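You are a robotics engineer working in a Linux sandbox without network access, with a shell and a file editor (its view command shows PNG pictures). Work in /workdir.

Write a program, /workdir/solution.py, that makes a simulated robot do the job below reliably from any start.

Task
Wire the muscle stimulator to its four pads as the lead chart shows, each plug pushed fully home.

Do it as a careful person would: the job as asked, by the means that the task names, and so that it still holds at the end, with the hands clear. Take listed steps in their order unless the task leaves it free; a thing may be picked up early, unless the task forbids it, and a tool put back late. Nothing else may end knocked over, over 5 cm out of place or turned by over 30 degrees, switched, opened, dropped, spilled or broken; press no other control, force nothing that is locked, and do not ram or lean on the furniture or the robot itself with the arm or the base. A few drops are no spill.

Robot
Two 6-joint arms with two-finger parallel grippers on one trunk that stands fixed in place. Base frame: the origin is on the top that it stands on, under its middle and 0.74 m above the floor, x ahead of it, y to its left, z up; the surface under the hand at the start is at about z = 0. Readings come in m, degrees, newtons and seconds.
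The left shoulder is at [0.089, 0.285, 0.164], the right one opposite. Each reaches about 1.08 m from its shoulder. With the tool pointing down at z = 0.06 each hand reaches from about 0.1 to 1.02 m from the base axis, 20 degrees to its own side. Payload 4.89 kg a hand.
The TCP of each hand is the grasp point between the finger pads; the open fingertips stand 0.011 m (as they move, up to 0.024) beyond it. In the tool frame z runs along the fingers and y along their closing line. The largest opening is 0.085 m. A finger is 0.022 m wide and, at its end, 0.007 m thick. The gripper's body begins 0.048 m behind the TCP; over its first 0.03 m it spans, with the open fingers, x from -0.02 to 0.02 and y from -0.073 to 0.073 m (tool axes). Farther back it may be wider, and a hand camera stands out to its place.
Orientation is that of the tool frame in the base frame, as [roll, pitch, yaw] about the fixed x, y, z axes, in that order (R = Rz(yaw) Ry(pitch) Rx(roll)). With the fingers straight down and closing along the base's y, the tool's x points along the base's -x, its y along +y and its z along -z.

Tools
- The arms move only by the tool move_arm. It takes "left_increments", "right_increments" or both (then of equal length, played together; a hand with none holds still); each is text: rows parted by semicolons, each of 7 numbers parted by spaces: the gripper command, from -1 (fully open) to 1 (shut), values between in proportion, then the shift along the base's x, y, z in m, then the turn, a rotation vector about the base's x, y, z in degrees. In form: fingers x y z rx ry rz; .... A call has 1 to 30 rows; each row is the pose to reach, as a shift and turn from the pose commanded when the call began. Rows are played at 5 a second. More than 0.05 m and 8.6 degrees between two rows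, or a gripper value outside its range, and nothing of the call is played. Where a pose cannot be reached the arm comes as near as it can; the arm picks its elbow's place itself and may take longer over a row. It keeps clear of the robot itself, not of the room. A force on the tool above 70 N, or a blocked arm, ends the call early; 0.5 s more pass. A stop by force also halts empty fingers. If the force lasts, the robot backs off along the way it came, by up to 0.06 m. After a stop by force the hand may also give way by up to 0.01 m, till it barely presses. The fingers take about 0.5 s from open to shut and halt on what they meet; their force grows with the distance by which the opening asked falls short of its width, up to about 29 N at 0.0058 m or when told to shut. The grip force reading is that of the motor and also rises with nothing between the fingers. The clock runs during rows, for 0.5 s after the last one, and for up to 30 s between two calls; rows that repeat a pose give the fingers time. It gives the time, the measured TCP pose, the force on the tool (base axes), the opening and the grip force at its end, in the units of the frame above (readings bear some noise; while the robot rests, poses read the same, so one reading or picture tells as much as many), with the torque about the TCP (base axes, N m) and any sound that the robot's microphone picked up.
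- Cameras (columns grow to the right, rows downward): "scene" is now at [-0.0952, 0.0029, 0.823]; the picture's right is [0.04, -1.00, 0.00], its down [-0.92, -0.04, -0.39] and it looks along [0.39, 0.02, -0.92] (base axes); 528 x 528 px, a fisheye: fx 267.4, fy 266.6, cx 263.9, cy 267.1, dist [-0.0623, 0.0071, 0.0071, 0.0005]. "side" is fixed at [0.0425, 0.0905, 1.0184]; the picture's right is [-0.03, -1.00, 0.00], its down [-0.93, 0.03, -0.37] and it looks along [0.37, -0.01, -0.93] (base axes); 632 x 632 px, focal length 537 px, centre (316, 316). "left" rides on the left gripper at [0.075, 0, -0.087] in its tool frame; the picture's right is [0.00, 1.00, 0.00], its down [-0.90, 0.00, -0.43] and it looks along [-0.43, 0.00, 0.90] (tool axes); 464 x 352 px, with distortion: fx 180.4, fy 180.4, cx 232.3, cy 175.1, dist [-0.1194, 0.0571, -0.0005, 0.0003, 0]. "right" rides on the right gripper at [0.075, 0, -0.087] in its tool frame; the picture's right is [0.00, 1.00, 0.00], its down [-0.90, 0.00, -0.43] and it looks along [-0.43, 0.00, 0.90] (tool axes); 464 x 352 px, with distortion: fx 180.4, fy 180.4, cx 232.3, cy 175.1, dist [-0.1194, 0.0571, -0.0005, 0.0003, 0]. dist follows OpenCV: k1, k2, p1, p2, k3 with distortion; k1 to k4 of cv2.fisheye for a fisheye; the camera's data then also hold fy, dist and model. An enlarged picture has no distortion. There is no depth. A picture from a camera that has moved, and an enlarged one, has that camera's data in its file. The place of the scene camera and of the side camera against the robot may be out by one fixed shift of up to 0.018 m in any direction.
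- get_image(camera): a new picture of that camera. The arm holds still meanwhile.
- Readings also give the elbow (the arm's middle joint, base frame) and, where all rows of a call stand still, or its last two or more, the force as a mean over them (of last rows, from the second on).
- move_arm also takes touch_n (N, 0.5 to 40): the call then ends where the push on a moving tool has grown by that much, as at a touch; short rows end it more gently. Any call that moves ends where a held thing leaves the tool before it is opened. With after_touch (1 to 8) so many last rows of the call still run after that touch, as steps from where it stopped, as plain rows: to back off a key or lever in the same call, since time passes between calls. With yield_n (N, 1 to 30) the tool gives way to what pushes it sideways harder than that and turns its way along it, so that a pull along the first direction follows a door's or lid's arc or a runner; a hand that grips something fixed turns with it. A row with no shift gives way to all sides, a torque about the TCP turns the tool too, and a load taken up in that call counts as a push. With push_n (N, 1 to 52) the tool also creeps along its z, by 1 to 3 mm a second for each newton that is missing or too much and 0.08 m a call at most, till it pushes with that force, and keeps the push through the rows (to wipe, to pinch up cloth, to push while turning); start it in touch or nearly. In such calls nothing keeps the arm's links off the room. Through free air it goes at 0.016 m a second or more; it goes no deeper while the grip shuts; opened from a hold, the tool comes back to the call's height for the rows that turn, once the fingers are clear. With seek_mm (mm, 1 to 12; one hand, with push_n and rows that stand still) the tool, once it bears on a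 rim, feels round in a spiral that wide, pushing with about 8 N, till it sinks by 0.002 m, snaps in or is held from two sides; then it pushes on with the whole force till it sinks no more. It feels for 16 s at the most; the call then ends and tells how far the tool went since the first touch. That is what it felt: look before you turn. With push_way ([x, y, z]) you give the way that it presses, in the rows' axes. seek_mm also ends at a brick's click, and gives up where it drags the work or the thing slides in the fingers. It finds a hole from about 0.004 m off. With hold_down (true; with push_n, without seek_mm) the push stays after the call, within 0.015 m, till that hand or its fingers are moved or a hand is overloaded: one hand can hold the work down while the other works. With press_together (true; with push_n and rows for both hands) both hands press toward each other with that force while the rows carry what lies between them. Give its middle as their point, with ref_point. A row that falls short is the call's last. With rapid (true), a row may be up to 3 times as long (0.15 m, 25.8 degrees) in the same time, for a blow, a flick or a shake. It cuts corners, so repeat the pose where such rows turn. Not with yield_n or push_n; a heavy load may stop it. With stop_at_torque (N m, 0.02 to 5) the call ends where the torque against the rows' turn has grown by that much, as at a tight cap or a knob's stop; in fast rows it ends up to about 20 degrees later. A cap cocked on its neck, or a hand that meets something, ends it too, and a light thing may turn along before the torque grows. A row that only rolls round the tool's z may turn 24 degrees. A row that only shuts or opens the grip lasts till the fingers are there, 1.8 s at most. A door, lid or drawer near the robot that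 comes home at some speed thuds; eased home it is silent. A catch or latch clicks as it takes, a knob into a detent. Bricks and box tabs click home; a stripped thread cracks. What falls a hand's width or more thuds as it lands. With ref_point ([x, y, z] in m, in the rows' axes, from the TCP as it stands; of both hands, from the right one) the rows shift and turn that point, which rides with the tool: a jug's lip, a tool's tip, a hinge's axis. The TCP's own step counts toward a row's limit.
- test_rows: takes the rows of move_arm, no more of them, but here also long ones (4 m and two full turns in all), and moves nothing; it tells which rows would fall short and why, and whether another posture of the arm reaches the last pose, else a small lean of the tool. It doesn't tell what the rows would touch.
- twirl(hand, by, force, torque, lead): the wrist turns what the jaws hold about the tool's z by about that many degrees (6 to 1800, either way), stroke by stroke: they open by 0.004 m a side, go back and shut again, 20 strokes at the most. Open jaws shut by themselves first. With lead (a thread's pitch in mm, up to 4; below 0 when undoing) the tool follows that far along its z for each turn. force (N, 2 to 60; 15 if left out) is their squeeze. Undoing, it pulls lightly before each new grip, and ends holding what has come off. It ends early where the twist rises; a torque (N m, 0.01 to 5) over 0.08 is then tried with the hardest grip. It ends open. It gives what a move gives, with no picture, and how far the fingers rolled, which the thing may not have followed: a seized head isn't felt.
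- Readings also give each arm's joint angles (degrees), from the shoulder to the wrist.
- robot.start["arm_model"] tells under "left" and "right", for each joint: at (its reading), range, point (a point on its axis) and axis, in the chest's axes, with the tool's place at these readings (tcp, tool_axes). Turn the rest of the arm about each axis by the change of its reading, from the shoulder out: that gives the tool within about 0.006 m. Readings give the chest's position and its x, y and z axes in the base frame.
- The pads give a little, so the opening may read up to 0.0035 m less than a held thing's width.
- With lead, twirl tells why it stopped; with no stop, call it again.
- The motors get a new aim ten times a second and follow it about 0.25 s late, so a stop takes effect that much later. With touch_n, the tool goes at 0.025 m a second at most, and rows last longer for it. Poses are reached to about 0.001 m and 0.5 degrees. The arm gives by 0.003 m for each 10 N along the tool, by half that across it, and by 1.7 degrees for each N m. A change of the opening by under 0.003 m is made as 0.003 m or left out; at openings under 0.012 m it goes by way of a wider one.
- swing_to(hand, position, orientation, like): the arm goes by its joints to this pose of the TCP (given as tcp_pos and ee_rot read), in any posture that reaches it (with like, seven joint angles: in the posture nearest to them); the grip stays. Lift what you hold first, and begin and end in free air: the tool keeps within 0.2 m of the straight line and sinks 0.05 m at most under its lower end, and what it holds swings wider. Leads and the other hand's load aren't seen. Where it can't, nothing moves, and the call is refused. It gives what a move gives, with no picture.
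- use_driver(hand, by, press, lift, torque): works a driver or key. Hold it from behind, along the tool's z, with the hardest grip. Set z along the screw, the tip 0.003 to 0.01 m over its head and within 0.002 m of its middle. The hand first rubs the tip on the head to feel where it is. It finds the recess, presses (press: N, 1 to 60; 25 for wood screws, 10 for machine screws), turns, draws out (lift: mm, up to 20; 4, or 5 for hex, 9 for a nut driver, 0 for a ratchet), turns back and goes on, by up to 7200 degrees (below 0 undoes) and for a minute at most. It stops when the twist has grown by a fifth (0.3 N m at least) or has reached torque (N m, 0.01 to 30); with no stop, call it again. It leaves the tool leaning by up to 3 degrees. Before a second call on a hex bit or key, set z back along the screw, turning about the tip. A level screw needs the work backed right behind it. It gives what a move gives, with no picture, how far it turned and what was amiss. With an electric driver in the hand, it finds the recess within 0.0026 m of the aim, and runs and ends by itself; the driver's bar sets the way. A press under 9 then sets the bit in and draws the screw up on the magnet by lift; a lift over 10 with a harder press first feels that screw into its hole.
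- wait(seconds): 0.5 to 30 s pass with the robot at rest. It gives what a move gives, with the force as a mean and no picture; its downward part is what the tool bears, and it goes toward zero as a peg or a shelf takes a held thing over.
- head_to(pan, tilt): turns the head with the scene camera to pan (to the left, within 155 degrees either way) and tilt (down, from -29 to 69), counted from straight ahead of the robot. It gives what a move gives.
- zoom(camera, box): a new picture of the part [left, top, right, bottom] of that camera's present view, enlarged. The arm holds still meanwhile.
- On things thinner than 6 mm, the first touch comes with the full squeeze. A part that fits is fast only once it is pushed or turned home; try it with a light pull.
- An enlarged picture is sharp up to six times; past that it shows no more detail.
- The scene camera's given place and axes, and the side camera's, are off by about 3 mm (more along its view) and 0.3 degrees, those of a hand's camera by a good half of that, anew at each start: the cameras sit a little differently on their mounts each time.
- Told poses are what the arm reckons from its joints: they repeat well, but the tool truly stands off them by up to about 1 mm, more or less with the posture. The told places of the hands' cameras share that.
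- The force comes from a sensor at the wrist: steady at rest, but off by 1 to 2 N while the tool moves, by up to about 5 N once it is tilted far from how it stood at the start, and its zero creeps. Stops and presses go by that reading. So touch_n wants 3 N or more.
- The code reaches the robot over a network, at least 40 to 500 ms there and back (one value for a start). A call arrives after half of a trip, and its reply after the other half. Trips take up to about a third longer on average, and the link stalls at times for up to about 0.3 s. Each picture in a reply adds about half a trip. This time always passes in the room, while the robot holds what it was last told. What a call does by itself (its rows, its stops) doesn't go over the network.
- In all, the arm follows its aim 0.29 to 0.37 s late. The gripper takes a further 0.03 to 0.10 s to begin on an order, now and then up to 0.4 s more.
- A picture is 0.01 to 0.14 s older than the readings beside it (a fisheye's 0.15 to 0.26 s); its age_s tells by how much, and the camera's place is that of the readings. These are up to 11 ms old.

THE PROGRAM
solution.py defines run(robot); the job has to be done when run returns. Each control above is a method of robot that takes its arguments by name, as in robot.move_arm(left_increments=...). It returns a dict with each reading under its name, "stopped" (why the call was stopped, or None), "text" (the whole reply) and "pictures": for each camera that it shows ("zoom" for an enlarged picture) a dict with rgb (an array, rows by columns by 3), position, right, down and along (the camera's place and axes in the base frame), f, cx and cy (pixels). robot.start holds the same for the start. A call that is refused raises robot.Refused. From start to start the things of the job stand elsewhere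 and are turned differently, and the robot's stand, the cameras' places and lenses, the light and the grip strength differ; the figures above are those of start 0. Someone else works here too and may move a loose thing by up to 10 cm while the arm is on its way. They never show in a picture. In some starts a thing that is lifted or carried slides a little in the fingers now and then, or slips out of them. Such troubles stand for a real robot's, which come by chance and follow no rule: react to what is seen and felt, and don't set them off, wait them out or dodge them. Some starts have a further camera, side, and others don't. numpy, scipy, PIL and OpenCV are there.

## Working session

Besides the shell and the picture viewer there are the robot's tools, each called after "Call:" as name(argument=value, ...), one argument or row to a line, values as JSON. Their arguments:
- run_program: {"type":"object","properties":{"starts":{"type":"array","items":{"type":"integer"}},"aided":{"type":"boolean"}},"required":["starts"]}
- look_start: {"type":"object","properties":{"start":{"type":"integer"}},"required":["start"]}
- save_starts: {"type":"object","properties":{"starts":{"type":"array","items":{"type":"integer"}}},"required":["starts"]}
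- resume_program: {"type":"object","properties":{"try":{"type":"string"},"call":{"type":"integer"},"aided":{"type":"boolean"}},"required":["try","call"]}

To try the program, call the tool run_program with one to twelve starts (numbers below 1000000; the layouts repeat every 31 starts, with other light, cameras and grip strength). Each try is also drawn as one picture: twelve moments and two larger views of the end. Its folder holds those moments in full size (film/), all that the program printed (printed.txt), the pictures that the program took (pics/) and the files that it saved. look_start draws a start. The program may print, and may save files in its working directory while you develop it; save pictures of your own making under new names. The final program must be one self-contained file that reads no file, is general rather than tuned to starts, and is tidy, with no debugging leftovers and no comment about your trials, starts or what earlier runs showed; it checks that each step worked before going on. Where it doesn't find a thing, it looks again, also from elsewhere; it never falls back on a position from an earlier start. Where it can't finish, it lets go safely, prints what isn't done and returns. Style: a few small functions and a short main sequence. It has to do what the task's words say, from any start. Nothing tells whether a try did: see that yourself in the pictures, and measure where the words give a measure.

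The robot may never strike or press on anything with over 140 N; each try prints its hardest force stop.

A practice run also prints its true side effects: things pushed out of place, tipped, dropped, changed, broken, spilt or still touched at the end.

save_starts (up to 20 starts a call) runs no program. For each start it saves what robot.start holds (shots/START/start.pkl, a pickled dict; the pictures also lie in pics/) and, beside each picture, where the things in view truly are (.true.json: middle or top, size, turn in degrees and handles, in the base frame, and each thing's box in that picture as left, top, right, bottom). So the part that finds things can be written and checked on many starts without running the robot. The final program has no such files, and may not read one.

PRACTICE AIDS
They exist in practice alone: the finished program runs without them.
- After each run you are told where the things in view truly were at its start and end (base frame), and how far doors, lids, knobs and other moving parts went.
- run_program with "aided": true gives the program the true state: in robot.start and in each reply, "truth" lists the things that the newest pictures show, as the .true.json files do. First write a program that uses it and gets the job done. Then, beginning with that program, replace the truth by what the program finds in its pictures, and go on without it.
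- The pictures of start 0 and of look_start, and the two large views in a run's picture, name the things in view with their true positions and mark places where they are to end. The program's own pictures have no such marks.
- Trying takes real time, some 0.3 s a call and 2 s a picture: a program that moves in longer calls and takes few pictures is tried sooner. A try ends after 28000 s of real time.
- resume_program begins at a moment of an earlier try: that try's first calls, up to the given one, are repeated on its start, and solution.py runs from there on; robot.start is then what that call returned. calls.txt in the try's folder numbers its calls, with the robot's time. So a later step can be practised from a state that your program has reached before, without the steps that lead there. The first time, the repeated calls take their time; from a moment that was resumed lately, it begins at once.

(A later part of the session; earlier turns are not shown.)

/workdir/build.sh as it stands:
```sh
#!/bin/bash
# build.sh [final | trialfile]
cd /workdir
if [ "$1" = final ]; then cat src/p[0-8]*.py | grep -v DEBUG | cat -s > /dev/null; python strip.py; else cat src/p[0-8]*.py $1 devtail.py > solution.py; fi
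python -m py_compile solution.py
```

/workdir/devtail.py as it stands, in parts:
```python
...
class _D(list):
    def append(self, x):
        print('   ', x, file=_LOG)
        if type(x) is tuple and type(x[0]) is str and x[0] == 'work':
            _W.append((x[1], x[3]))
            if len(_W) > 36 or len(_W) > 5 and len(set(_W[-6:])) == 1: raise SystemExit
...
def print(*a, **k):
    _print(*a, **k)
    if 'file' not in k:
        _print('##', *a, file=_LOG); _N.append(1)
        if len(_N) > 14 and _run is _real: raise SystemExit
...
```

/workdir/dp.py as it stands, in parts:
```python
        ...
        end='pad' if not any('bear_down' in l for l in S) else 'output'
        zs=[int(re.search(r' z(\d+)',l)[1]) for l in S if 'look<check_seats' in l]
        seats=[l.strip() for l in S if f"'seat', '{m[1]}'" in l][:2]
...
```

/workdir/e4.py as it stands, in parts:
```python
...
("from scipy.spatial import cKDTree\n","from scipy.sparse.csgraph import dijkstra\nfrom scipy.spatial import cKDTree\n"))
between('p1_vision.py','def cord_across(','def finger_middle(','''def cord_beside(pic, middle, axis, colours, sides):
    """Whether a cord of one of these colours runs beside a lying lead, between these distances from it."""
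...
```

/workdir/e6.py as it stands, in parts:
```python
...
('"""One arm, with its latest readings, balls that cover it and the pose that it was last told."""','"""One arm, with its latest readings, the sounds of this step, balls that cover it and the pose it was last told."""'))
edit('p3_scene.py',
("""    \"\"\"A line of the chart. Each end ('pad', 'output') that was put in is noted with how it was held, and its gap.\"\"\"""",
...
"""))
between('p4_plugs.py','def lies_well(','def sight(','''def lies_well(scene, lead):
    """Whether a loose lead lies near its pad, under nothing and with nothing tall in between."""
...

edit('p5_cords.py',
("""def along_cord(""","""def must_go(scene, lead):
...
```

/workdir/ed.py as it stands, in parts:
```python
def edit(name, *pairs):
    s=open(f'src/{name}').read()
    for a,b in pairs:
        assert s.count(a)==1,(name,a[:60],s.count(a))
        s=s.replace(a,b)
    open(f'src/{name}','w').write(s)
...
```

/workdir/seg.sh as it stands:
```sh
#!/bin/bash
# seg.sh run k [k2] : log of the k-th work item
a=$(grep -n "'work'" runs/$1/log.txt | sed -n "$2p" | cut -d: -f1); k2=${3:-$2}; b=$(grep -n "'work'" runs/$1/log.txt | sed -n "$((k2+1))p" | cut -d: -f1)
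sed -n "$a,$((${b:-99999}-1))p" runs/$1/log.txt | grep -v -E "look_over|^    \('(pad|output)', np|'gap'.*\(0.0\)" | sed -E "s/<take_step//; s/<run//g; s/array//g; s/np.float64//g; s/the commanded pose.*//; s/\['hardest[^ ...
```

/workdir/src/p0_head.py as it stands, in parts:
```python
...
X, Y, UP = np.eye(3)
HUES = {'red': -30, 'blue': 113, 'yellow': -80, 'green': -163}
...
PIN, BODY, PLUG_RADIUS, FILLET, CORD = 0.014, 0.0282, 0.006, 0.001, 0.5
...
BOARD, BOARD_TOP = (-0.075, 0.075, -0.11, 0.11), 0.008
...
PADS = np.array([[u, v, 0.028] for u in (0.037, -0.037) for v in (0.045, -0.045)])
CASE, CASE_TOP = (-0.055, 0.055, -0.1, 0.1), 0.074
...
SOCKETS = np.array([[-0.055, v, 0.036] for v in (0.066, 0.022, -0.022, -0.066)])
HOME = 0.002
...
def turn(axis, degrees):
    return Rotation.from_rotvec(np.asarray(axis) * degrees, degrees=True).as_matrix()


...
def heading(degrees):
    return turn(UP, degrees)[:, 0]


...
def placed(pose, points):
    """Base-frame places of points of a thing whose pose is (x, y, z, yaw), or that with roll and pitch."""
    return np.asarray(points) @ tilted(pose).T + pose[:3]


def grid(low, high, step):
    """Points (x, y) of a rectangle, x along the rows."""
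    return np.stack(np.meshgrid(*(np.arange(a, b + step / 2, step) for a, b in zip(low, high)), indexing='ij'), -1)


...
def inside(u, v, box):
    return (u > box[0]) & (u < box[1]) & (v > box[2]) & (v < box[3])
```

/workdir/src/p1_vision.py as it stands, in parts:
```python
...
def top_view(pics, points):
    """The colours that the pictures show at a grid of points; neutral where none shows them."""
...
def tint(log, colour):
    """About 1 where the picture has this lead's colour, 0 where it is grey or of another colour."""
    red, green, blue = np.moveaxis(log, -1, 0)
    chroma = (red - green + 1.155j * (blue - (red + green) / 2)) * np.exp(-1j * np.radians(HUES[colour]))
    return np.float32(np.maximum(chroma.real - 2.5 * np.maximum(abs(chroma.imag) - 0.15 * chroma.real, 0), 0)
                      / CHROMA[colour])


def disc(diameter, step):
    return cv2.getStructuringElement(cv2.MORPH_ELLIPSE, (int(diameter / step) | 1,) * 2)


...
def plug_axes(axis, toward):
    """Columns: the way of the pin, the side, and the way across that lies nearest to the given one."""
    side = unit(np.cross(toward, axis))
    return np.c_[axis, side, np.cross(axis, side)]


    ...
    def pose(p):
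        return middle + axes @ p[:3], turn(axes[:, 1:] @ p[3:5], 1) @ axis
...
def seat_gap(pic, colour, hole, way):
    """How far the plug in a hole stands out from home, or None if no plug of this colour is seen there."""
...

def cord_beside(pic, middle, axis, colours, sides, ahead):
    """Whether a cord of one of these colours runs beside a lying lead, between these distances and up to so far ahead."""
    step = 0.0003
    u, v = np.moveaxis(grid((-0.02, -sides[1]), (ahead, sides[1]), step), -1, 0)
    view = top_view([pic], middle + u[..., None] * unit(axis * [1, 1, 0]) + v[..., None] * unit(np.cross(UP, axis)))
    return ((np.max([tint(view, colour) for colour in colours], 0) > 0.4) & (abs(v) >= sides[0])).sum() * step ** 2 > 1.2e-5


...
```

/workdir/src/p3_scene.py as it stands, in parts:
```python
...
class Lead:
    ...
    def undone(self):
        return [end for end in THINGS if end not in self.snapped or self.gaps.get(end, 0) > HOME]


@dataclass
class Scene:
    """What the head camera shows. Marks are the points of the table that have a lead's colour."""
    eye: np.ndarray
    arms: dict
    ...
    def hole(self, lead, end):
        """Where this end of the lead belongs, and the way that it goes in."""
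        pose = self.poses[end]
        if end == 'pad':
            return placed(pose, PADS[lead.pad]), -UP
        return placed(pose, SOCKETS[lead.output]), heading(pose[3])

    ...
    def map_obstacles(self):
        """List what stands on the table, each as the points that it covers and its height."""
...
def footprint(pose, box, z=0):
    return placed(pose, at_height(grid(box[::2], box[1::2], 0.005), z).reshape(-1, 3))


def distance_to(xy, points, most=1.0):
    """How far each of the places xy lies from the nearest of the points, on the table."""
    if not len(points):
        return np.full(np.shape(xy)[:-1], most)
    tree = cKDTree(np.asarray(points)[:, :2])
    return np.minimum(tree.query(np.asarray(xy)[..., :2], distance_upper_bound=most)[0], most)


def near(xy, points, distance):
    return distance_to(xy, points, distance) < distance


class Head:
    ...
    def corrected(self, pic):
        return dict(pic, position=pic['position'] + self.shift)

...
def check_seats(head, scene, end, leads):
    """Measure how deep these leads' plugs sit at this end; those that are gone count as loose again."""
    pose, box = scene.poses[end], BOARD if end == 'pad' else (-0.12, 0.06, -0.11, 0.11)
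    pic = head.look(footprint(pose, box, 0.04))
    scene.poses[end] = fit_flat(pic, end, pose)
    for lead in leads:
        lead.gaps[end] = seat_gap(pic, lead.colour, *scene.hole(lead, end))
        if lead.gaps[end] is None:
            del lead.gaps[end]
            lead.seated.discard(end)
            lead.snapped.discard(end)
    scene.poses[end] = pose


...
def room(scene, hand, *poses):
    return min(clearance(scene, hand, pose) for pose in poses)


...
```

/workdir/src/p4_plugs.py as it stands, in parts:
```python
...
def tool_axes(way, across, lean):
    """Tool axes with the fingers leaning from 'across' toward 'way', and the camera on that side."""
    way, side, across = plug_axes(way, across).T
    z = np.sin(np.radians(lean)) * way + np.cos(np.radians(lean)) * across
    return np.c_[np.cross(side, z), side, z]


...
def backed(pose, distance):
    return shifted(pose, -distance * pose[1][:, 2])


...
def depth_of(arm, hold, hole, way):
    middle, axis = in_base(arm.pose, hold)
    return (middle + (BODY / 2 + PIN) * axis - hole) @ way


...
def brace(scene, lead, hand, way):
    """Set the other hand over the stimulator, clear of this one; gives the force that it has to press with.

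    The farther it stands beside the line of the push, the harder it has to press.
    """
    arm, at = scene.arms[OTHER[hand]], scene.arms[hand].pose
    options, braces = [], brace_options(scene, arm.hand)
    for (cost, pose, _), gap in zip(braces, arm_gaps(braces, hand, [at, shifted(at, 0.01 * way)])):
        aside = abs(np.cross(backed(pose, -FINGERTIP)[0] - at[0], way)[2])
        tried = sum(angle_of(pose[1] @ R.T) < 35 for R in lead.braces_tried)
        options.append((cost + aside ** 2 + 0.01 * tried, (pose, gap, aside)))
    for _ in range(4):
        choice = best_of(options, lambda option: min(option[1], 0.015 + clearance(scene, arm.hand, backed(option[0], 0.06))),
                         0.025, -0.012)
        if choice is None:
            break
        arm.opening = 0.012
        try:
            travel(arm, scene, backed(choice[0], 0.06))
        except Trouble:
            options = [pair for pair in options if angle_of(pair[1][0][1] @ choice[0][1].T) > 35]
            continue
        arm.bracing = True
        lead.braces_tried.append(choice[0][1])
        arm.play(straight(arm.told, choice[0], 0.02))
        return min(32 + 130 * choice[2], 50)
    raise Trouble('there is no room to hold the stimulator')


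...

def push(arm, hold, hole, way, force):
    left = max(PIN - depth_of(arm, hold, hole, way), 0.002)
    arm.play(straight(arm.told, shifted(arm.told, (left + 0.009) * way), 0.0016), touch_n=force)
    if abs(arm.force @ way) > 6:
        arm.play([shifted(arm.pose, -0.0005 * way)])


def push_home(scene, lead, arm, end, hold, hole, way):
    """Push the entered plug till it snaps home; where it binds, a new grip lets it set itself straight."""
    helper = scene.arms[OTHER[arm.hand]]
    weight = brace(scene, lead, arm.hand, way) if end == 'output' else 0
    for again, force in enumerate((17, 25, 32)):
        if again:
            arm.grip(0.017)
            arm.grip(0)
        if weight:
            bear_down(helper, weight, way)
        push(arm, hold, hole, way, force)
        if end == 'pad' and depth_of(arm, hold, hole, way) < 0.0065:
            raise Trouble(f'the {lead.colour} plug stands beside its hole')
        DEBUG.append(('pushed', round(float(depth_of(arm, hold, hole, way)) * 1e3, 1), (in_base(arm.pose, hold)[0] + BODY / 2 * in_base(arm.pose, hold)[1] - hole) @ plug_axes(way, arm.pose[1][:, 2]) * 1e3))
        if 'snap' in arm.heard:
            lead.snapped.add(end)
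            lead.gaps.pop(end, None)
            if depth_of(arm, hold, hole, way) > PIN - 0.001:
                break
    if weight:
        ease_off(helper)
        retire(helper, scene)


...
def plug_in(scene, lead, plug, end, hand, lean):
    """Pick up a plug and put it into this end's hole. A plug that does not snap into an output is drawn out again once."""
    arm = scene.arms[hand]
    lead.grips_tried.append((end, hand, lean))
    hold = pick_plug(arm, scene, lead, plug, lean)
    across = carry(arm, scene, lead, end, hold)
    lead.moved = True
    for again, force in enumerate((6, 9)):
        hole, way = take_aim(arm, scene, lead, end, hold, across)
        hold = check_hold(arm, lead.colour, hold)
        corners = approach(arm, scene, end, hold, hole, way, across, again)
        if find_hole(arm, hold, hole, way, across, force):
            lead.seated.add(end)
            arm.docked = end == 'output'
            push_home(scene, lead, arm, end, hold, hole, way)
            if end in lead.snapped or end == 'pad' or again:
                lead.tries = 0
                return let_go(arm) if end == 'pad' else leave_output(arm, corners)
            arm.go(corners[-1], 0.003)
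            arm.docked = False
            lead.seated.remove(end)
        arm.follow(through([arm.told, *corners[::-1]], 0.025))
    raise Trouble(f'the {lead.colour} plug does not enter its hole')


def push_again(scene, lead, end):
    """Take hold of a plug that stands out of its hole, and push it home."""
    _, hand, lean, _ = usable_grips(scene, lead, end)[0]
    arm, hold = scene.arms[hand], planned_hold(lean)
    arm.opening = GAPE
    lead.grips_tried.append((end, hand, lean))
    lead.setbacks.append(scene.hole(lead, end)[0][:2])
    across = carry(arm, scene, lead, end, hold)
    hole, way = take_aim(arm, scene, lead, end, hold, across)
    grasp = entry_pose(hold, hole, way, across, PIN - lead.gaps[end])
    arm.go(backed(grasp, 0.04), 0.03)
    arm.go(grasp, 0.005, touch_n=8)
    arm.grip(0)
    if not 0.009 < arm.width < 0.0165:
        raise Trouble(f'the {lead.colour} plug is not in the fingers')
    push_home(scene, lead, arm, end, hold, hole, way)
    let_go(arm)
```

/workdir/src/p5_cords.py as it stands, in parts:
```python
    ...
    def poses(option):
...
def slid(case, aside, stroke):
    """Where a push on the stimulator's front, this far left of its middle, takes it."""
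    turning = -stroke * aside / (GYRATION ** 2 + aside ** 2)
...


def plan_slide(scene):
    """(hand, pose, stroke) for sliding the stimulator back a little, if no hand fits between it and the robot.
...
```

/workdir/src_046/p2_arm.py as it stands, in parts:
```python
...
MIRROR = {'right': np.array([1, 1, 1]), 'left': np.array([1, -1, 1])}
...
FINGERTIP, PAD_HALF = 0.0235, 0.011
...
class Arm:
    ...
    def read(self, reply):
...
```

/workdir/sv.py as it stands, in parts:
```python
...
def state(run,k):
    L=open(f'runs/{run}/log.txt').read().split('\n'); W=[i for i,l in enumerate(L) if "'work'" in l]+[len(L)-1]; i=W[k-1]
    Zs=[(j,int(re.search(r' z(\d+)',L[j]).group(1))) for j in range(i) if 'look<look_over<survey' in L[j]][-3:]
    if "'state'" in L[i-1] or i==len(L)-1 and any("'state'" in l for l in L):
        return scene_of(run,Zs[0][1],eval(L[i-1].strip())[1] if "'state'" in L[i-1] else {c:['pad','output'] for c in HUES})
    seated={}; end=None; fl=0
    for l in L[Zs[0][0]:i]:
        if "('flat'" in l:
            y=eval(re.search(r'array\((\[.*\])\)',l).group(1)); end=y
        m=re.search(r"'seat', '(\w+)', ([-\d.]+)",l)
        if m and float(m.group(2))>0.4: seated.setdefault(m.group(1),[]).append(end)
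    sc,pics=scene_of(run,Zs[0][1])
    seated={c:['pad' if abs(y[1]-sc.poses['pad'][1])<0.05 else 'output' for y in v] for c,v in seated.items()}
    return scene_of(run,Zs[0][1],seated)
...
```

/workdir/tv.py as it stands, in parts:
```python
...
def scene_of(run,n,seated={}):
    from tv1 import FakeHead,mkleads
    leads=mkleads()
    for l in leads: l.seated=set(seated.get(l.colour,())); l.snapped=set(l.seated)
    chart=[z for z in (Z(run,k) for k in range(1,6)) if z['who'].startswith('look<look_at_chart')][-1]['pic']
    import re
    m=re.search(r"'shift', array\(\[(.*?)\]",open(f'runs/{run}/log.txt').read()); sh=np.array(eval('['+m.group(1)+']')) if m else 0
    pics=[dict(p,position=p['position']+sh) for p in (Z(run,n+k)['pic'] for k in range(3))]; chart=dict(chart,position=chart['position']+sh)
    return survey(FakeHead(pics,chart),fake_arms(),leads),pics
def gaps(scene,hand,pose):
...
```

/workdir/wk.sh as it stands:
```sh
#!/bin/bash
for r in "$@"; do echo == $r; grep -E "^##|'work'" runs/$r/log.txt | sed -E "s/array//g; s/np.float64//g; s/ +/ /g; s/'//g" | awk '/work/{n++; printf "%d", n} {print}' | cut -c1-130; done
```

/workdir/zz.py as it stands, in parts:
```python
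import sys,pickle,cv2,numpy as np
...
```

```bash
cd /workdir && cat > q.py <<'EOF'
from ed import *
edit('p5_cords.py',
("""        if wanted < max(stroke, 0.024) or not near(end, [first], 0.043) or abs(end[3] - first[3]) > 17 \\
                or near(footprint(end, CASE), blockers, 0.003).any():
""","""        turned = abs(end[3] - first[3]) + 0.4 * abs(end[3] - case[3])  # It may turn more than foreseen.
        if wanted < max(stroke, 0.024) or not near(end, [first], 0.043) or turned > 25 \\
                or near(footprint(end, CASE), blockers, 0.003).any():
"""))
edit('p1_vision.py',
('''def cord_beside(''','''def plug_before(pic, colour, hole, way):
    """Whether something of this colour, and as thick as a plug, shows before a hole."""
    step, side = 0.0004, plug_axes(way, pic['position'] - hole)[:, 1]
    out, aside = np.moveaxis(grid((0, -0.016), (0.045, 0.016), step), -1, 0)
    mask = np.uint8(tint(top_view([pic], hole - out[..., None] * way + aside[..., None] * side), colour) > 0.35)
    core = cv2.erode(cv2.morphologyEx(mask, cv2.MORPH_CLOSE, disc(0.002, step)), disc(0.007, step))
    return core[inside(out, aside, (0.01, 0.036, -0.004, 0.004))].any()


def cord_beside('''))
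edit('p3_scene.py',
("""        lead.gaps[end] = seat_gap(pic, lead.colour, *scene.hole(lead, end))
        if lead.gaps[end] is None:
            del lead.gaps[end]
            lead.seated.discard(end)
            lead.snapped.discard(end)
""","""        gap = seat_gap(pic, lead.colour, *scene.hole(lead, end))
        if gap is not None:
            lead.gaps[end] = gap
        elif not plug_before(pic, lead.colour, *scene.hole(lead, end)):
            lead.unplug(end)
"""),
("""self.gaps.get(end, 0) > HOME]
""","""self.gaps.get(end, 0) > HOME]

    def unplug(self, end):
        self.seated.discard(end)
        self.snapped.discard(end)
        self.gaps.pop(end, None)
"""))
edit('p4_plugs.py',
("""            lead.seated.add(end)
            arm.docked = end == 'output'
""","""            lead.seated.add(end)
            lead.gaps[end] = PIN - depth_of(arm, hold, hole, way)
            arm.docked = end == 'output'
"""),
("            lead.seated.remove(end)\n","            lead.unplug(end)\n"),
("""        push(arm, hold, hole, way, force)
        if end""","""        push(arm, hold, hole, way, force)
        lead.gaps[end] = max(PIN - depth_of(arm, hold, hole, way), 0)
        if end"""),
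("""            lead.gaps.pop(end, None)
            if depth_of(arm, hold, hole, way) > PIN - 0.001:
                break
""","""            if lead.gaps.pop(end) < 0.001:
                break
"""),
("""                         0.025, -0.012)
        if choice is None:
            break""","""                         0.025, -0.045)
        if choice is None:
            break"""),
("""    if not 0.009 < arm.width < 0.0165:
""","""    if not 0.009 < arm.width < 0.0165:
        lead.unplug(end)
"""))
EOF
python q.py; cat > q.py <<'EOF'
from sv import *
np.set_printoptions(precision=3,suppress=True,linewidth=200)
for run in ('046_start113',):
    sc,pics=state(run,1); sc.first=Scene(sc.eye,None,None,dict(sc.poses))
    for k in range(3):
        t=time.time(); ch=plan_slide(sc)
        if not ch: break
        case=sc.poses['output']; aside=((ch[1][0]+ch[1][1]@[PAD_HALF,0,FINGERTIP]-case[:3])@turn(UP,case[3]))[1]
        sc.poses['output']=slid(case,aside*(ch[0]=='left'),ch[2]); print('  ',ch[0],round(aside,3),ch[2],round(room(sc,ch[0],ch[1]),4),sc.poses['output'],round(time.time()-t,1)); sc.map_obstacles()
# presence test on all seat pictures
for f in sorted(glob.glob('runs/04[2-6]*/log.txt')):
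    run=f.split('/')[1]; L=open(f).read().split('\n')
    for i,l in enumerate(L):
        if 'look<check_seats' in l and "'flat'" in L[i+1]:
            pic=Z(run,int(re.search(r' z(\d+)',l).group(1)))['pic']; pose=np.array(eval(re.search(r'array\((\[.*\])\)',L[i+1]).group(1).replace(' ,',',')))
            m=re.search(r"'shift', array\(\[(.*?)\]",'\n'.join(L)); pic=dict(pic,position=pic['position']+np.array(eval('['+m.group(1)+']')))
            seats=[x.strip() for x in L[i+2:i+6] if "'seat'" in x]; row=[]
            for end,holes,way in (('pad',PADS[[2,1,3,0]],-UP),('output',SOCKETS,heading(pose[3]))):
                row.append(''.join(c[0] if plug_before(pic,c,placed(pose,h),way) else '-' for c,h in zip(HUES,holes)))
            print(run,l.split()[1],pose[:2],row,seats)
EOF
python q.py
```

```text
   left 0.07 0.045 0.0038 [ 0.31   0.446  0.    -8.148] 1.3
   left 0.02 0.02 0.0184 [  0.328   0.443   0.    -11.952] 0.0
042_start13 z041 [0.359 0.454] ['----', 'r---'] ["('seat', 'red', 0.77, 9.0, 0.12)"]
042_start45 z054 [0.345 0.437] ['----', 'r---'] ["('seat', 'red', 0.62, 5.8, 0.21)"]
042_start51 z058 [0.311 0.446] ['----', '----'] ["('seat', 'red', 0.0, 3.0, 0.0)"]
042_start51 z114 [0.312 0.446] ['----', '-b-g'] ["('seat', 'blue', 0.79, 2.5, 0.67)"]
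042_start51 z120 [0.312 0.446] ['----', '-b-g'] ["('seat', 'blue', 0.88, 2.0, 0.77)"]
042_start51 z126 [0.312 0.446] ['----', '-b-g'] ["('seat', 'blue', 0.88, 2.3, 0.76)"]
042_start51 z132 [0.312 0.446] ['----', '-b-g'] ["('seat', 'blue', 0.88, 2.0, 0.78)"]
046_start76 z166 [0.348 0.435] ['----', 'rbyg'] ["('seat', 'green', 0.31, -2.2, 0.31)"]
```

```bash
cd /workdir && W=200 ./seg.sh 046_start76 12 13 | head -30; n=$(W=200 ./seg.sh 046_start76 12 13 | grep -o 'z[0-9]* look<sight' | cut -c2-4 | tr '\n' ' '); python zz.py 046_start76 2 1.3 $n; cp v/m.png v/a.png; python sv.py 046_start76 12 14; python -c "
import cv2,numpy as np
a=cv2.imread('v/a.png');b=cv2.imread('v/m.png');W=max(a.shape[1],b.shape[1])
cv2.imwrite('v/m.png',np.vstack([cv2.copyMakeBorder(i,0,0,0,W-i.shape[1],0) for i in (a,b)]))"
```

```text
 ('work', 'green', ['pad', 'output'], 'plug_in', ([ 0.2325, -0.0545, 0. , 210. ]), ('pad', 'right', 48))
296 t712 travel<pick_plug<plug_in r [ 0.3043 -0.0131 0.0851] [180, -48, -150] F [-1.7, 1.0, 4.5] w 0.0255 0.1 
297 z081 look<sight<pick_plug right real 904
298 t714 come_down<pick_plug<plug_in r [ 0.2499 -0.0437 0.0421] [180, -48, -147] F [-1.1, 1.4, 4.1] w 0.0255 0.1 
299 t715 come_down<pick_plug<plug_in r [ 0.2446 -0.0474 0.0303] [-180, -48, -147] F [-1.8, 0.8, 4.3] w 0.0255 0.0 row 6 (right hand): TOUCH; the 
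## green lead: something lies in the way of the fingers
300 t716 grip<release<let_go r [ 0.2447 -0.0473 0.0305] [180, -48, -147] F [-1.9, 0.5, 4.0] w 0.0255 0.3 
301 t718 let_go<withdraw r [ 0.2763 -0.0267 0.1342] [180, -48, -147] F [-1.7, 1.2, 4.2] w 0.0255 0.1 
302 t724 rise<retire<withdraw r [ 0.2765 -0.0266 0.2606] [180, -48, -147] F [-1.5, 0.9, 3.8] w 0.0255 0.0 
303 t728 travel<retire<withdraw r [-0.039 -0.2137 0.6728] [-180, 1, -100] F [-0.4, 0.5, -0.5] w 0.0255 0.1 
 ('state', {'red': ['output', 'pad'], 'blue': [], 'yellow': [], 'green': []})
 ('work', 'green', ['pad', 'output'], 'plug_in', ([ 0.234 , -0.0545, 0. , 210. ]), ('pad', 'right', 48))
307 t738 travel<pick_plug<plug_in r [ 0.3061 -0.0127 0.0845] [180, -48, -150] F [-1.7, 0.9, 4.7] w 0.0255 0.1 
308 z085 look<sight<pick_plug right real 931
309 t739 come_down<pick_plug<plug_in r [ 0.2509 -0.0422 0.0423] [-180, -48, -144] F [-1.4, 1.0, 4.7] w 0.0255 0.0 
310 t741 come_down<pick_plug<plug_in r [ 0.2478 -0.0453 0.0338] [-180, -48, -144] F [-2.0, 1.2, 4.4] w 0.0255 0.0 row 5 (right hand): TOUCH; the 
## green lead: something lies in the way of the fingers
311 t742 grip<release<let_go r [ 0.2478 -0.0452 0.0339] [-180, -48, -144] F [-2.1, 1.0, 4.6] w 0.0255 0.1 
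312 t744 let_go<withdraw r [ 0.2776 -0.0234 0.1372] [-180, -48, -144] F [-2.2, 0.9, 3.9] w 0.0255 0.0 
313 t749 rise<retire<withdraw r [ 0.2777 -0.0234 0.2597] [-180, -48, -144] F [-1.8, 0.7, 4.1] w 0.0255 0.1 
314 t753 travel<retire<withdraw r [-0.0399 -0.2132 0.672 ] [180, 0, -100] F [-0.5, 0.5, -0.2] w 0.0255 0.1 
 ('landing', 'right', ([ 0.5175, 0.004 , 0. , 90. ]), (180, 0), 0.25, (([ 0.14, -0.09, 0. , 90. ]), 90))
 ('state', {'red': ['output', 'pad'], 'blue': [], 'yellow': [], 'green': []})
```

View /workdir/v/m.png

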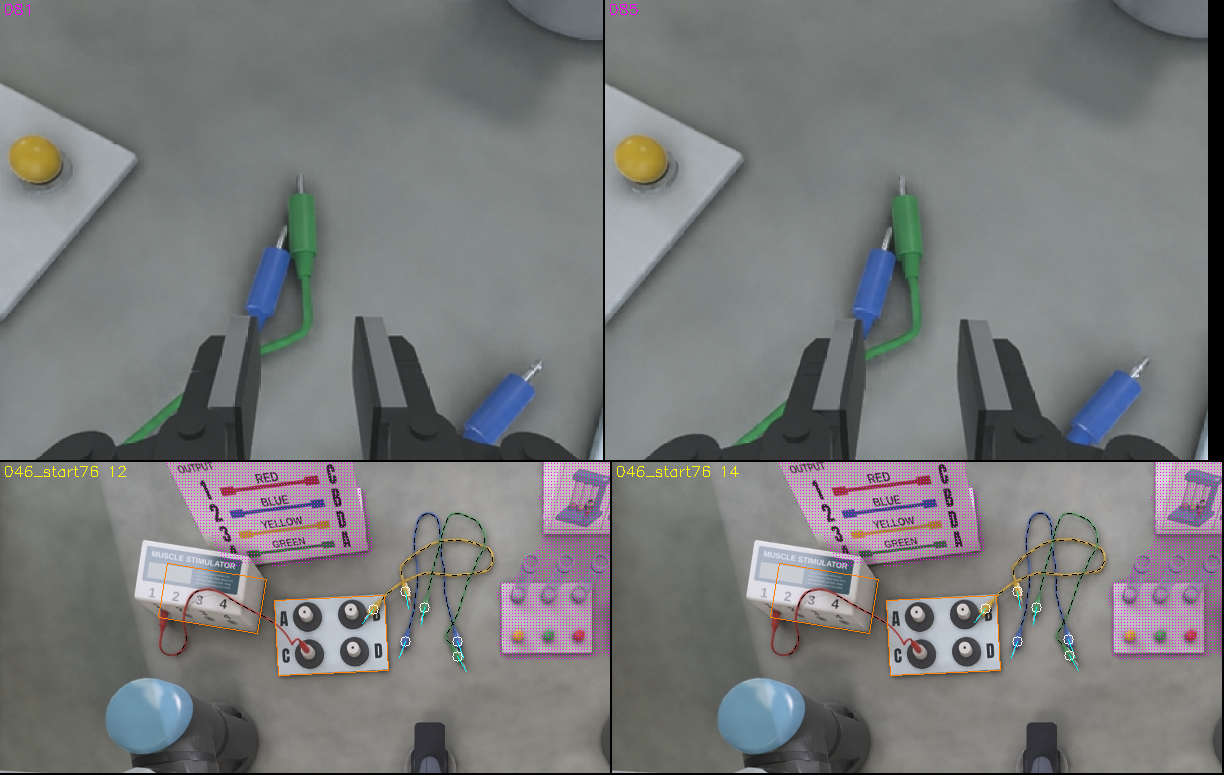

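```bash
cd /workdir && ./build.sh && python -m pyflakes solution.py 2>&1 | head; rm -rf src_047; cp -r src src_047
```

```text
python3.13: No module named pyflakes
```

Call:
run_program(
  starts=[144,107],
  aided=true,
)

```text
start 144: the program ran to its end; ended at 1422 s after 632 calls; force stops 0; side effects: none; picture: runs/047_start144/film.png
truly, at the start (base frame, m): red lead middle [0.214, 0.085, 0.006]; red plug middle [0.081, 0.15, 0.006], turned -108.0 degrees; red plug middle [0.067, 0.106, 0.006], turned -108.0 degrees; blue lead middle [0.287, -0.014, 0.002]; blue plug middle [0.138, -0.02, 0.006], turned -79.0 degrees; blue plug middle [0.147, -0.065, 0.006], turned -79.0 degrees; yellow lead middle [0.218, 0.663, 0.002]; yellow plug middle [0.088, 0.613, 0.006], turned -76.0 degrees; yellow plug middle [0.099, 0.568, 0.006], turned -76.0 degrees; green lead middle [0.42, 0.653, 0.002]; green plug middle [0.271, 0.664, 0.006], turned -86.0 degrees; green plug middle [0.275, 0.619, 0.006], turned -86.0 degrees; lead chart middle [0.473, 0.238, 0.089], turned -78.0 degrees; clear tube middle [0.295, -0.175, 0.064], turned 180.0 degrees; clear tube middle [0.295, -0.235, 0.064], turned 180.0 degrees; muscle stimulator middle [0.286, 0.446, 0.037], turned -83.0 degrees
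truly, at the end (base frame, m): red lead middle [0.375, 0.039, 0.002]; red plug middle [0.282, 0.058, 0.007], turned 35.0 degrees; red plug middle [0.208, 0.08, 0.006], turned 81.0 degrees; blue lead middle [0.296, 0.345, 0.072]; blue plug middle [0.252, 0.478, 0.036], turned -99.0 degrees; blue plug middle [0.289, 0.164, 0.04], turned 97.0 degrees; yellow lead middle [0.342, 0.16, 0.055]; yellow plug middle [0.215, 0.165, 0.04], turned -84.0 degrees; yellow plug middle [0.495, 0.045, 0.006], turned -119.0 degrees; green lead middle [0.267, 0.26, 0.065]; green plug middle [0.239, 0.391, 0.036], turned -98.0 degrees; green plug middle [0.29, 0.254, 0.04], turned 138.0 degrees; lead chart middle [0.473, 0.238, 0.089], turned -78.0 degrees; pad board middle [0.252, 0.21, 0.014], turned -90.0 degrees; clear tube middle [0.295, -0.175, 0.064], turned 180.0 degrees; clear tube middle [0.295, -0.235, 0.064], turned 180.0 degrees
red lead: something lies in the way of the fingers
red lead: something lies in the way of the fingers
red lead: another cord lies between the fingers
green lead: another cord lies between the fingers
green lead: another cord lies between the fingers
green lead: another cord lies between the fingers
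green lead: another cord lies between the fingers
green lead: another cord lies between the fingers
yellow lead: the left arm did not get there: None
yellow lead: there is no room to put its plug in
yellow lead: there is no room to put its plug in
yellow lead: another cord lies between the fingers
yellow lead: another cord lies between the fingers
yellow lead: another cord lies between the fingers
yellow lead: another cord lies between the fingers

start 107: the program ran to its end; ended at 1670 s after 708 calls; force stops 0; side effects: none; picture: runs/047_start107/film.png
truly, at the start (base frame, m): red lead middle [0.239, 0.173, 0.013]; red plug middle [0.121, 0.124, 0.006], turned -58.0 degrees; red plug middle [0.146, 0.085, 0.006], turned -58.0 degrees; blue lead middle [0.401, -0.006, 0.002]; blue plug middle [0.253, -0.025, 0.006], turned -74.0 degrees; blue plug middle [0.266, -0.069, 0.006], turned -74.0 degrees; yellow lead middle [0.278, 0.602, 0.002]; yellow plug middle [0.151, 0.68, 0.006], turned -113.0 degrees; yellow plug middle [0.133, 0.637, 0.006], turned -113.0 degrees; green lead middle [0.289, 0.464, 0.002]; green plug middle [0.185, 0.571, 0.006], turned -127.0 degrees; green plug middle [0.158, 0.535, 0.006], turned -127.0 degrees; lead chart middle [0.487, 0.278, 0.089], turned -83.0 degrees; pad board middle [0.272, 0.195, 0.014], turned -87.0 degrees; clear tube middle [0.345, -0.175, 0.064], turned 180.0 degrees; clear tube middle [0.345, -0.235, 0.064], turned 180.0 degrees
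truly, at the end (base frame, m): red lead middle [0.237, 0.356, 0.04]; red plug middle [0.234, 0.235, 0.04], turned 79.0 degrees; red plug middle [0.313, 0.518, 0.036], turned 73.0 degrees; blue lead middle [0.272, 0.319, 0.029]; blue plug middle [0.31, 0.147, 0.04], turned 104.0 degrees; blue plug middle [0.3, 0.476, 0.036], turned -107.0 degrees; yellow lead middle [0.244, 0.293, 0.04]; yellow plug middle [0.287, 0.434, 0.036], turned -107.0 degrees; yellow plug middle [0.236, 0.145, 0.04], turned -62.0 degrees; green lead middle [0.306, 0.374, 0.077]; green plug middle [0.274, 0.392, 0.036], turned 74.0 degrees; green plug middle [0.308, 0.237, 0.04], turned 159.0 degrees
green lead: something lies in the way of the fingers
green lead: another cord lies between the fingers
yellow lead: the yellow lead is not where it was
yellow lead: the yellow lead is not where it was
yellow lead: another cord lies between the fingers
green lead: something lies in the way of the fingers
```

```bash
cd /workdir; ./wk.sh 047_start144 047_start107; python sv.py 047_start144 2 3 4 7 10 13
```

```text
== 047_start144
1 (work, red, [pad, output], slide_back, ([0.286, 0.446, 0. , 9. ]), ((0.045),))
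2 (work, red, [pad, output], move_lead, ([ 0.1305, 0.136 , 0. , 170. ]), )
3 (work, red, [pad, output], plug_in, ([ 0.15 , 0.0085, 0. , 170. ]), (pad, left, 48))
## red lead: something lies in the way of the fingers
4 (work, red, [pad, output], plug_in, ([ 0.15 , 0.0085, 0. , 170. ]), (pad, left, 42))
## red lead: something lies in the way of the fingers
5 (work, red, [pad, output], move_lead, ([ 0.3735, -0.0185, 0. , 0. ]), )
## red lead: another cord lies between the fingers
6 (work, green, [pad, output], move_lead, ([0.5085, 0.6835, 0. , 0. ]), )
7 (work, green, [pad, output], move_lead, ([ 0.564, 0.025, 0. , 170. ]), )
8 (work, green, [pad, output], plug_in, ([ 0.1635, 0.055 , 0. , 150. ]), (pad, left, 48))
9 (work, green, [output], move_lead, ([ 0.288, -0.026, 0. , 220. ]), )
## green lead: another cord lies between the fingers
10 (work, green, [output], move_lead, ([ 0.3255, 0.004 , 0. , 40. ]), )
## green lead: another cord lies between the fingers
11 (work, green, [output], move_lead, ([ 0.384, 0.073, 0. , 60. ]), )
## green lead: another cord lies between the fingers
12 (work, green, [output], move_lead, ([ 0.366, 0.046, 0. , 50. ]), )
## green lead: another cord lies between the fingers
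13 (work, green, [output], move_lead, ([ 0.2895, -0.026 , 0. , 220. ]), )
## green lead: another cord lies between the fingers
14 (work, blue, [pad, output], move_lead, ([ 0.384, 0.025, 0. , 160. ]), )
15 (work, blue, [pad, output], move_lead, ([ 0.423, 0.007, 0. , 90. ]), )
16 (work, blue, [pad, output], plug_in, ([ 0.2025, 0.0145, 0. , 170. ]), (pad, left, 36))
17 (work, blue, [output], plug_in, ([ 0.2415, -0.0545, 0. , 190. ]), (output, left, -20))
18 (work, yellow, [pad, output], move_lead, ([ 0.2685, 0.73 , 0. , 30. ]), )
19 (work, yellow, [pad, output], plug_in, ([ 0.3615, -0.0485, 0. , 160. ]), (pad, left, 48))
20 (work, yellow, [output], plug_in, ([ 0.264, -0.047, 0. , 190. ]), (output, left, -20))
## yellow lead: the left arm did not get there: None
21 (work, yellow, [output], plug_in, ([ 0.264 , -0.0485, 0. , 190. ]), (output, left, -20))
## yellow lead: there is no room to put its plug in
22 (work, yellow, [output], move_lead, ([ 0.3 , -0.044, 0. , 10. ]), )
23 (work, yellow, [output], move_lead, ([ 0.1635, -0.017 , 0. , 270. ]), )
24 (work, yellow, [output], plug_in, ([ 0.537, 0.004, 0. , 300. ]), (output, left, -20))
## yellow lead: there is no room to put its plug in
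25 (work, green, [output], move_lead, ([ 0.336 , 0.0415, 0. , 80. ]), )
26 (work, green, [output], plug_in, ([ 0.405, -0.062, 0. , 20. ]), (output, left, -12))
27 (work, yellow, [output], move_lead, ([ 0.4995, 0.043 , 0. , 330. ]), )
## yellow lead: another cord lies between the fingers
28 (work, yellow, [output], move_lead, ([ 0.4995, 0.046 , 0. , 330. ]), )
## yellow lead: another cord lies between the fingers
29 (work, yellow, [output], move_lead, ([ 0.4995, 0.046 , 0. , 330. ]), )
## yellow lead: another cord lies between the fingers
30 (work, yellow, [output], move_lead, ([ 0.4995, 0.046 , 0. , 330. ]), )
## yellow lead: another cord lies between the fingers
== 047_start107
1 (work, red, [pad, output], slide_back, ([0.332, 0.438, 0. , 3. ]), ((0.025),))
2 (work, red, [pad, output], move_lead, ([ 0.1485, 0.139 , 0. , 40. ]), )
3 (work, green, [pad, output], move_lead, ([ 0.198 , 0.5005, 0. , 140. ]), )
## green lead: something lies in the way of the fingers
4 (work, green, [pad, output], move_lead, ([ 0.2355, 0.5275, 0. , 140. ]), )
5 (work, yellow, [pad, output], move_lead, ([ 0.195, 0.658, 0. , 150. ]), )
6 (work, red, [pad, output], plug_in, ([ 0.1485, 0.052 , 0. , 240. ]), (pad, right, 48))
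7 (work, red, [output], plug_in, ([ 0.1335, 0.1015, 0. , 260. ]), (output, left, 7))
8 (work, green, [pad, output], move_lead, ([ 0.3765, 0.028 , 0. , 150. ]), )
## green lead: another cord lies between the fingers
9 (work, green, [pad, output], move_lead, ([ 0.351 , 0.0265, 0. , 20. ]), )
10 (work, green, [pad, output], move_lead, ([ 0.5385, -0.1115, 0. , 90. ]), )
11 (work, blue, [pad, output], move_lead, ([ 0.51, 0.01, 0. , 90. ]), )
12 (work, blue, [pad, output], plug_in, ([ 0.1365, -0.083 , 0. , 260. ]), (pad, right, 48))
13 (work, blue, [output], move_lead, ([ 0.1095, -0.044 , 0. , 240. ]), )
14 (work, blue, [output], plug_in, ([ 0.1575, -0.0605, 0. , 250. ]), (output, left, -5))
15 (work, yellow, [pad, output], move_lead, ([ 0.537 , 0.0715, 0. , 110. ]), )
16 (work, yellow, [pad, output], move_lead, ([ 0.294, 0.115, 0.008, 90. ]), )
## yellow lead: the yellow lead is not where it was
17 (work, yellow, [pad, output], move_lead, ([0.264 , 0.1495, 0.008 , 0. ]), )
## yellow lead: the yellow lead is not where it was
18 (work, yellow, [pad, output], move_lead, ([ 0.276, 0.055, 0. , 50. ]), )
## yellow lead: another cord lies between the fingers
19 (work, green, [pad, output], plug_in, ([ 0.2025, 0.0505, 0. , 160. ]), (pad, left, 42))
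## green lead: something lies in the way of the fingers
20 (work, green, [pad, output], plug_in, ([ 0.2025, 0.0475, 0. , 160. ]), (pad, left, 42))
21 (work, green, [output], move_lead, ([ 0.2625, -0.041 , 0. , 280. ]), )
22 (work, green, [output], plug_in, ([ 0.1995, -0.0245, 0. , 240. ]), (output, left, -12))
23 (work, yellow, [pad, output], move_lead, ([ 0.1875, 0.319 , 0. , 70. ]), )
24 (work, yellow, [pad, output], plug_in, ([ 0.4215, -0.0515, 0. , 180. ]), (pad, left, 42))
25 (work, yellow, [output], plug_in, ([ 0.303, -0.002, 0. , 320. ]), (output, right, -20))
```

View /workdir/v/m.png

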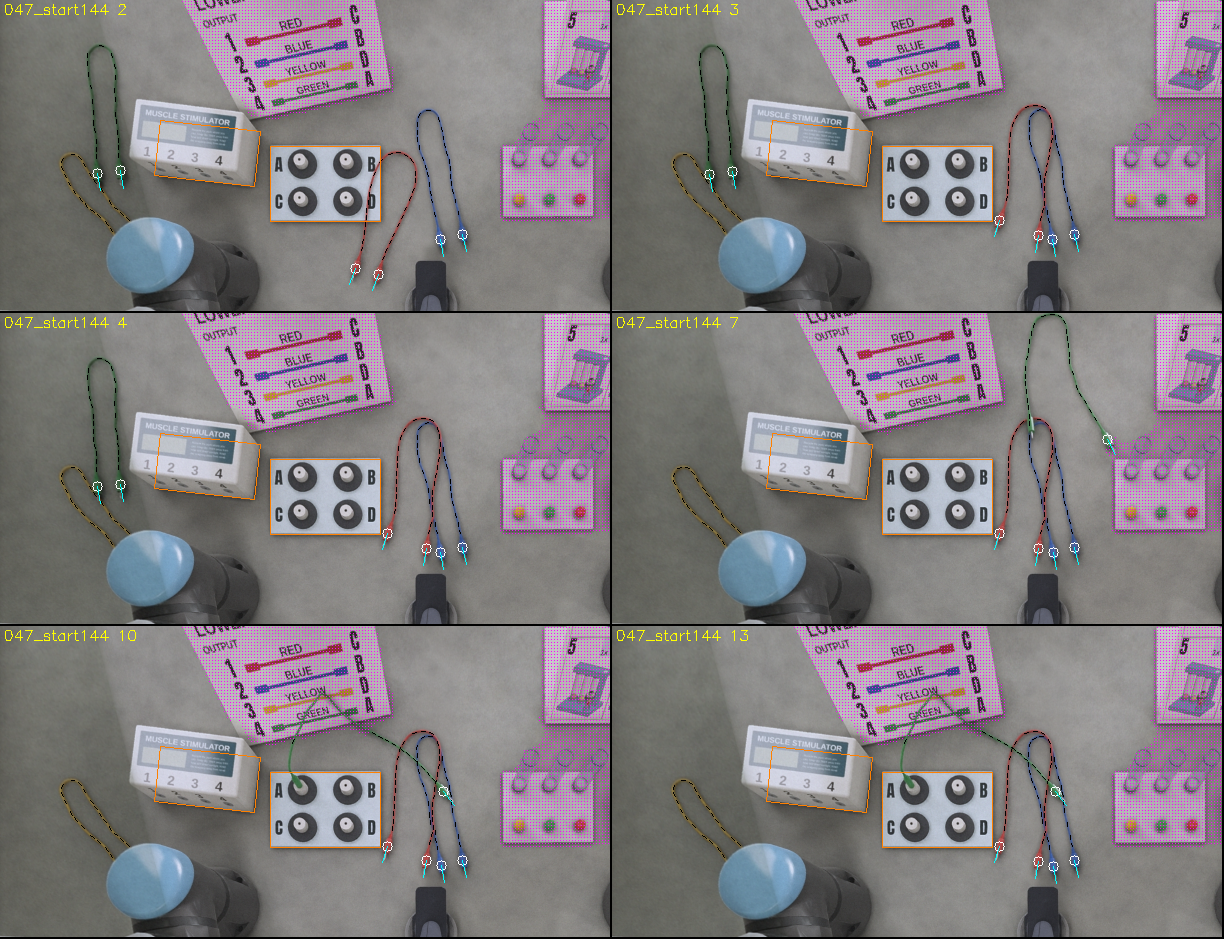

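```bash
cd /workdir && W=170 ./seg.sh 047_start144 20 21 | grep -v -E "retire|'plug'|'aside'|'hold'" | head -40; cat > q.py <<'EOF'
from sv import *
np.set_printoptions(precision=3,suppress=True,linewidth=200)
sc0,_=state('047_start144',1); sc,pics=state('047_start144',2); sc.first=sc0; case=sc.poses['output']; print(sc0.poses,case)
print(plan_slide(sc))
blockers = np.vstack([sc.clutter, footprint(sc.poses['pad'], BOARD)[:, :2]])
for aside in (0,0.02):
    end=slid(case,aside,0.02); print(end, distance_to(end,[sc0.poses['output']]), distance_to(footprint(end,CASE),sc.clutter).min(), distance_to(footprint(end,CASE),blockers).min())
way=heading(case[3])
for aside in (0,0.02,0.04):
  for hand in MIRROR:
    res=[]
    for lean,tilt,before in product((12,7),range(-70,71,10),(0.03,0.016)):
        R = tool_axes(way, turn(way, tilt) @ -UP, lean)
        pose = placed(case, [CASE[0] - before, aside, 0.042]) - R @ [PAD_HALF, 0, FINGERTIP], R
        res.append((round(float(room(sc,hand,pose,backed(pose,0.06))),4),lean,tilt,before))
    print(aside,hand,sorted(res)[::-1][:3])
EOF
python q.py; python zz.py 047_start144 4 0.85 $(grep -B1 'another cord' runs/047_start144/log.txt | grep -o ' z[0-9]*' | cut -c3-5 | tr '\n' ' ') 047_start107:$(grep -B1 'another cord' runs/047_start107/log.txt | grep -o ' z[0-9]*' | cut -c3-5 | head -1)  047_start107:$(grep -B1 'another cord' runs/047_start107/log.txt | grep -o ' z[0-9]*' | cut -c3-5 | tail -1)
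```

```text
 ('work', 'yellow', ['output'], 'plug_in', ([ 0.264, -0.047, 0. , 190. ]), ('output', 'left', -20))
421 t907 travel<pick_plug<plug_in l [ 0.2423 -0.0448 0.1488] [-177, 21, -169] F [-0.5, -0.5, -0.5] w 0.0257 0.0 
422 t908 travel<pick_plug<plug_in l [ 0.2455 -0.0503 0.1112] [180, 20, -170] F [-0.5, -0.6, -0.3] w 0.0257 0.0 
423 z128 look<sight<pick_plug left real 1087
424 t910 come_down<pick_plug<plug_in l [ 0.2665 -0.0452 0.0474] [180, 20, -173] F [-0.2, -0.3, 0.3] w 0.0257 0.0 
425 t912 come_down<pick_plug<plug_in l [ 0.2704 -0.0449 0.0269] [180, 20, -173] F [-0.6, -0.6, -0.2] w 0.0257 0.1 
426 z129 look<pick_plug<plug_in left real 1091
427 t913 pick_plug<plug_in l [ 0.2719 -0.0448 0.0266] [180, 20, -173] F [-0.3, -0.3, -0.4] w 0.0257 0.1 
428 t915 grip<take<pick_plug l [ 0.272 -0.0448 0.0267] [180, 20, -173] F [-0.4, -0.4, -0.4] w 0.0121 38.9 
429 t916 pick_plug<plug_in l [ 0.2719 -0.0444 0.1059] [180, 20, -173] F [0.4, -0.3, -0.7] w 0.0121 38.0 
430 z130 look<check_hold<pick_plug left real 1097
431 t922 travel<carry<plug_in l [0.2833 0.084 0.2784] [-172, -7, 60] F [0.9, -0.2, 0.5] w 0.0116 38.3 
432 t926 travel<carry<plug_in l [0.2489 0.2066 0.3501] [-163, 4, 52] F [-0.1, -0.6, 0.3] w 0.0116 37.8 
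433 t931 travel<carry<plug_in l [0.2851 0.3073 0.2825] [172, -14, -174] F [-0.5, -0.8, 0.4] w 0.0116 38.0 
434 t936 travel<carry<plug_in l [0.2733 0.402 0.213 ] [175, 17, -42] F [0.4, -0.8, 0.4] w 0.0116 37.3 
435 t938 travel<carry<plug_in l [0.2639 0.4226 0.1958] [-175, 18, -8] F [0.2, -0.3, 1.2] w 0.0116 38.0 
436 z131 look<carry<plug_in left real 1142
 ('flat', (0.99), ([ 0.3176, 0.4467, 0.0013, -8.3964, -0.2614, -0.134 ]))
437 t940 take_aim<plug_in l [0.2445 0.4338 0.1258] [-175, 18, -7] F [0.1, -0.6, 0.5] w 0.0116 37.7 
438 z132 look<take_aim<plug_in left real 1146
 ('flat', (1.0), ([ 0.3172, 0.4473, 0.0012, -8.3862, -0.2543, -0.2752]))
439 z133 look<check_hold<plug_in left real 1147
440 t943 approach<plug_in l [0.2059 0.4382 0.1014] [-175, 18, -7] F [-0.3, 0.0, 0.6] w 0.0116 37.5 
441 t944 approach<plug_in l [0.206 0.4383 0.1014] [-175, 18, -7] F [0.1, 0.1, 0.8] w 0.0116 37.5 
## yellow lead: the left arm did not get there: None
442 t946 put_back<withdraw l [0.2059 0.4381 0.1312] [-175, 18, -7] F [0.1, -0.1, 0.3] w 0.0116 38.1 
443 t951 travel<put_back<withdraw l [0.281 0.2288 0.1864] [-178, 17, -140] F [-0.2, 0.5, -0.5] w 0.0116 38.0 
444 t955 travel<put_back<withdraw l [ 0.2719 -0.0444 0.0665] [180, 20, -173] F [-0.4, -0.7, -0.3] w 0.0116 38.1 
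445 t957 put_back<withdraw l [ 0.2717 -0.0445 0.0297] [180, 20, -173] F [-0.6, 0.1, -0.5] w 0.0116 38.0 
446 t958 grip<release<let_go l [ 0.2717 -0.0445 0.0297] [180, 20, -173] F [-0.3, 0.3, -0.5] w 0.0264 0.1 
447 t960 let_go<withdraw l [ 0.2549 -0.0466 0.1464] [180, 20, -173] F [-0.2, -0.2, -0.5] w 0.0264 0.0 
 ('state', {'red': [], 'blue': ['pad', 'output'], 'yellow': ['pad'], 'green': ['pad']})
 ('work', 'yellow', ['output'], 'plug_in', ([ 0.264 , -0.0485, 0. , 190. ]), ('output', 'left', -20))
453 t978 travel<pick_plug<plug_in l [ 0.2383 -0.038 0.1863] [-175, 21, -168] F [-0.1, -0.8, -0.3] w 0.0264 0.0 
454 t980 travel<pick_plug<plug_in l [ 0.2449 -0.0513 0.1106] [180, 20, -170] F [-0.5, 0.0, -0.7] w 0.0264 0.1 
455 z137 look<sight<pick_plug left real 1197
456 t981 come_down<pick_plug<plug_in l [ 0.2674 -0.0467 0.0472] [180, 20, -173] F [-0.4, -0.6, -0.4] w 0.0264 0.1 
457 t983 come_down<pick_plug<plug_in l [ 0.2718 -0.0459 0.0268] [180, 20, -173] F [-0.3, -1.0, -1.7] w 0.0264 0.0 
458 z138 look<pick_plug<plug_in left real 1200
459 t985 pick_plug<plug_in l [ 0.2737 -0.0458 0.0266] [180, 20, -173] F [-0.5, -0.2, -0.8] w 0.0264 0.1 
{'pad': array([0.254, 0.21 , 0.   , 0.   ]), 'output': array([0.286, 0.446, 0.   , 9.   ])} [ 0.314  0.446  0.    -6.   ]
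None
[ 0.334  0.444  0.    -6.   ] 0.047936046174173214 0.009791450567614308 0.009791450567614308
[ 0.333  0.444  0.    -9.804] 0.04661079309315925 0.0162433591424785 0.0162433591424785
0 right [(-0.0177, 7, 50, 0.016), (-0.0179, 7, 60, 0.016), (-0.019, 7, 40, 0.016)]
0 left [(0.0048, 12, -70, 0.016), (0.0044, 7, -60, 0.016), (0.0006, 7, -70, 0.016)]
0.02 right [(-0.0204, 7, 60, 0.016), (-0.0233, 7, 50, 0.016), (-0.0238, 7, 40, 0.016)]
0.02 left [(0.0191, 7, -70, 0.03), (0.017, 12, -70, 0.016), (0.0166, 7, -60, 0.016)]
0.04 right [(-0.025, 7, 60, 0.016), (-0.0271, 7, 50, 0.016), (-0.0298, 7, 40, 0.016)]
0.04 left [(0.0306, 7, -60, 0.03), (0.0213, 12, -60, 0.03), (0.0192, 7, -70, 0.03)]
```

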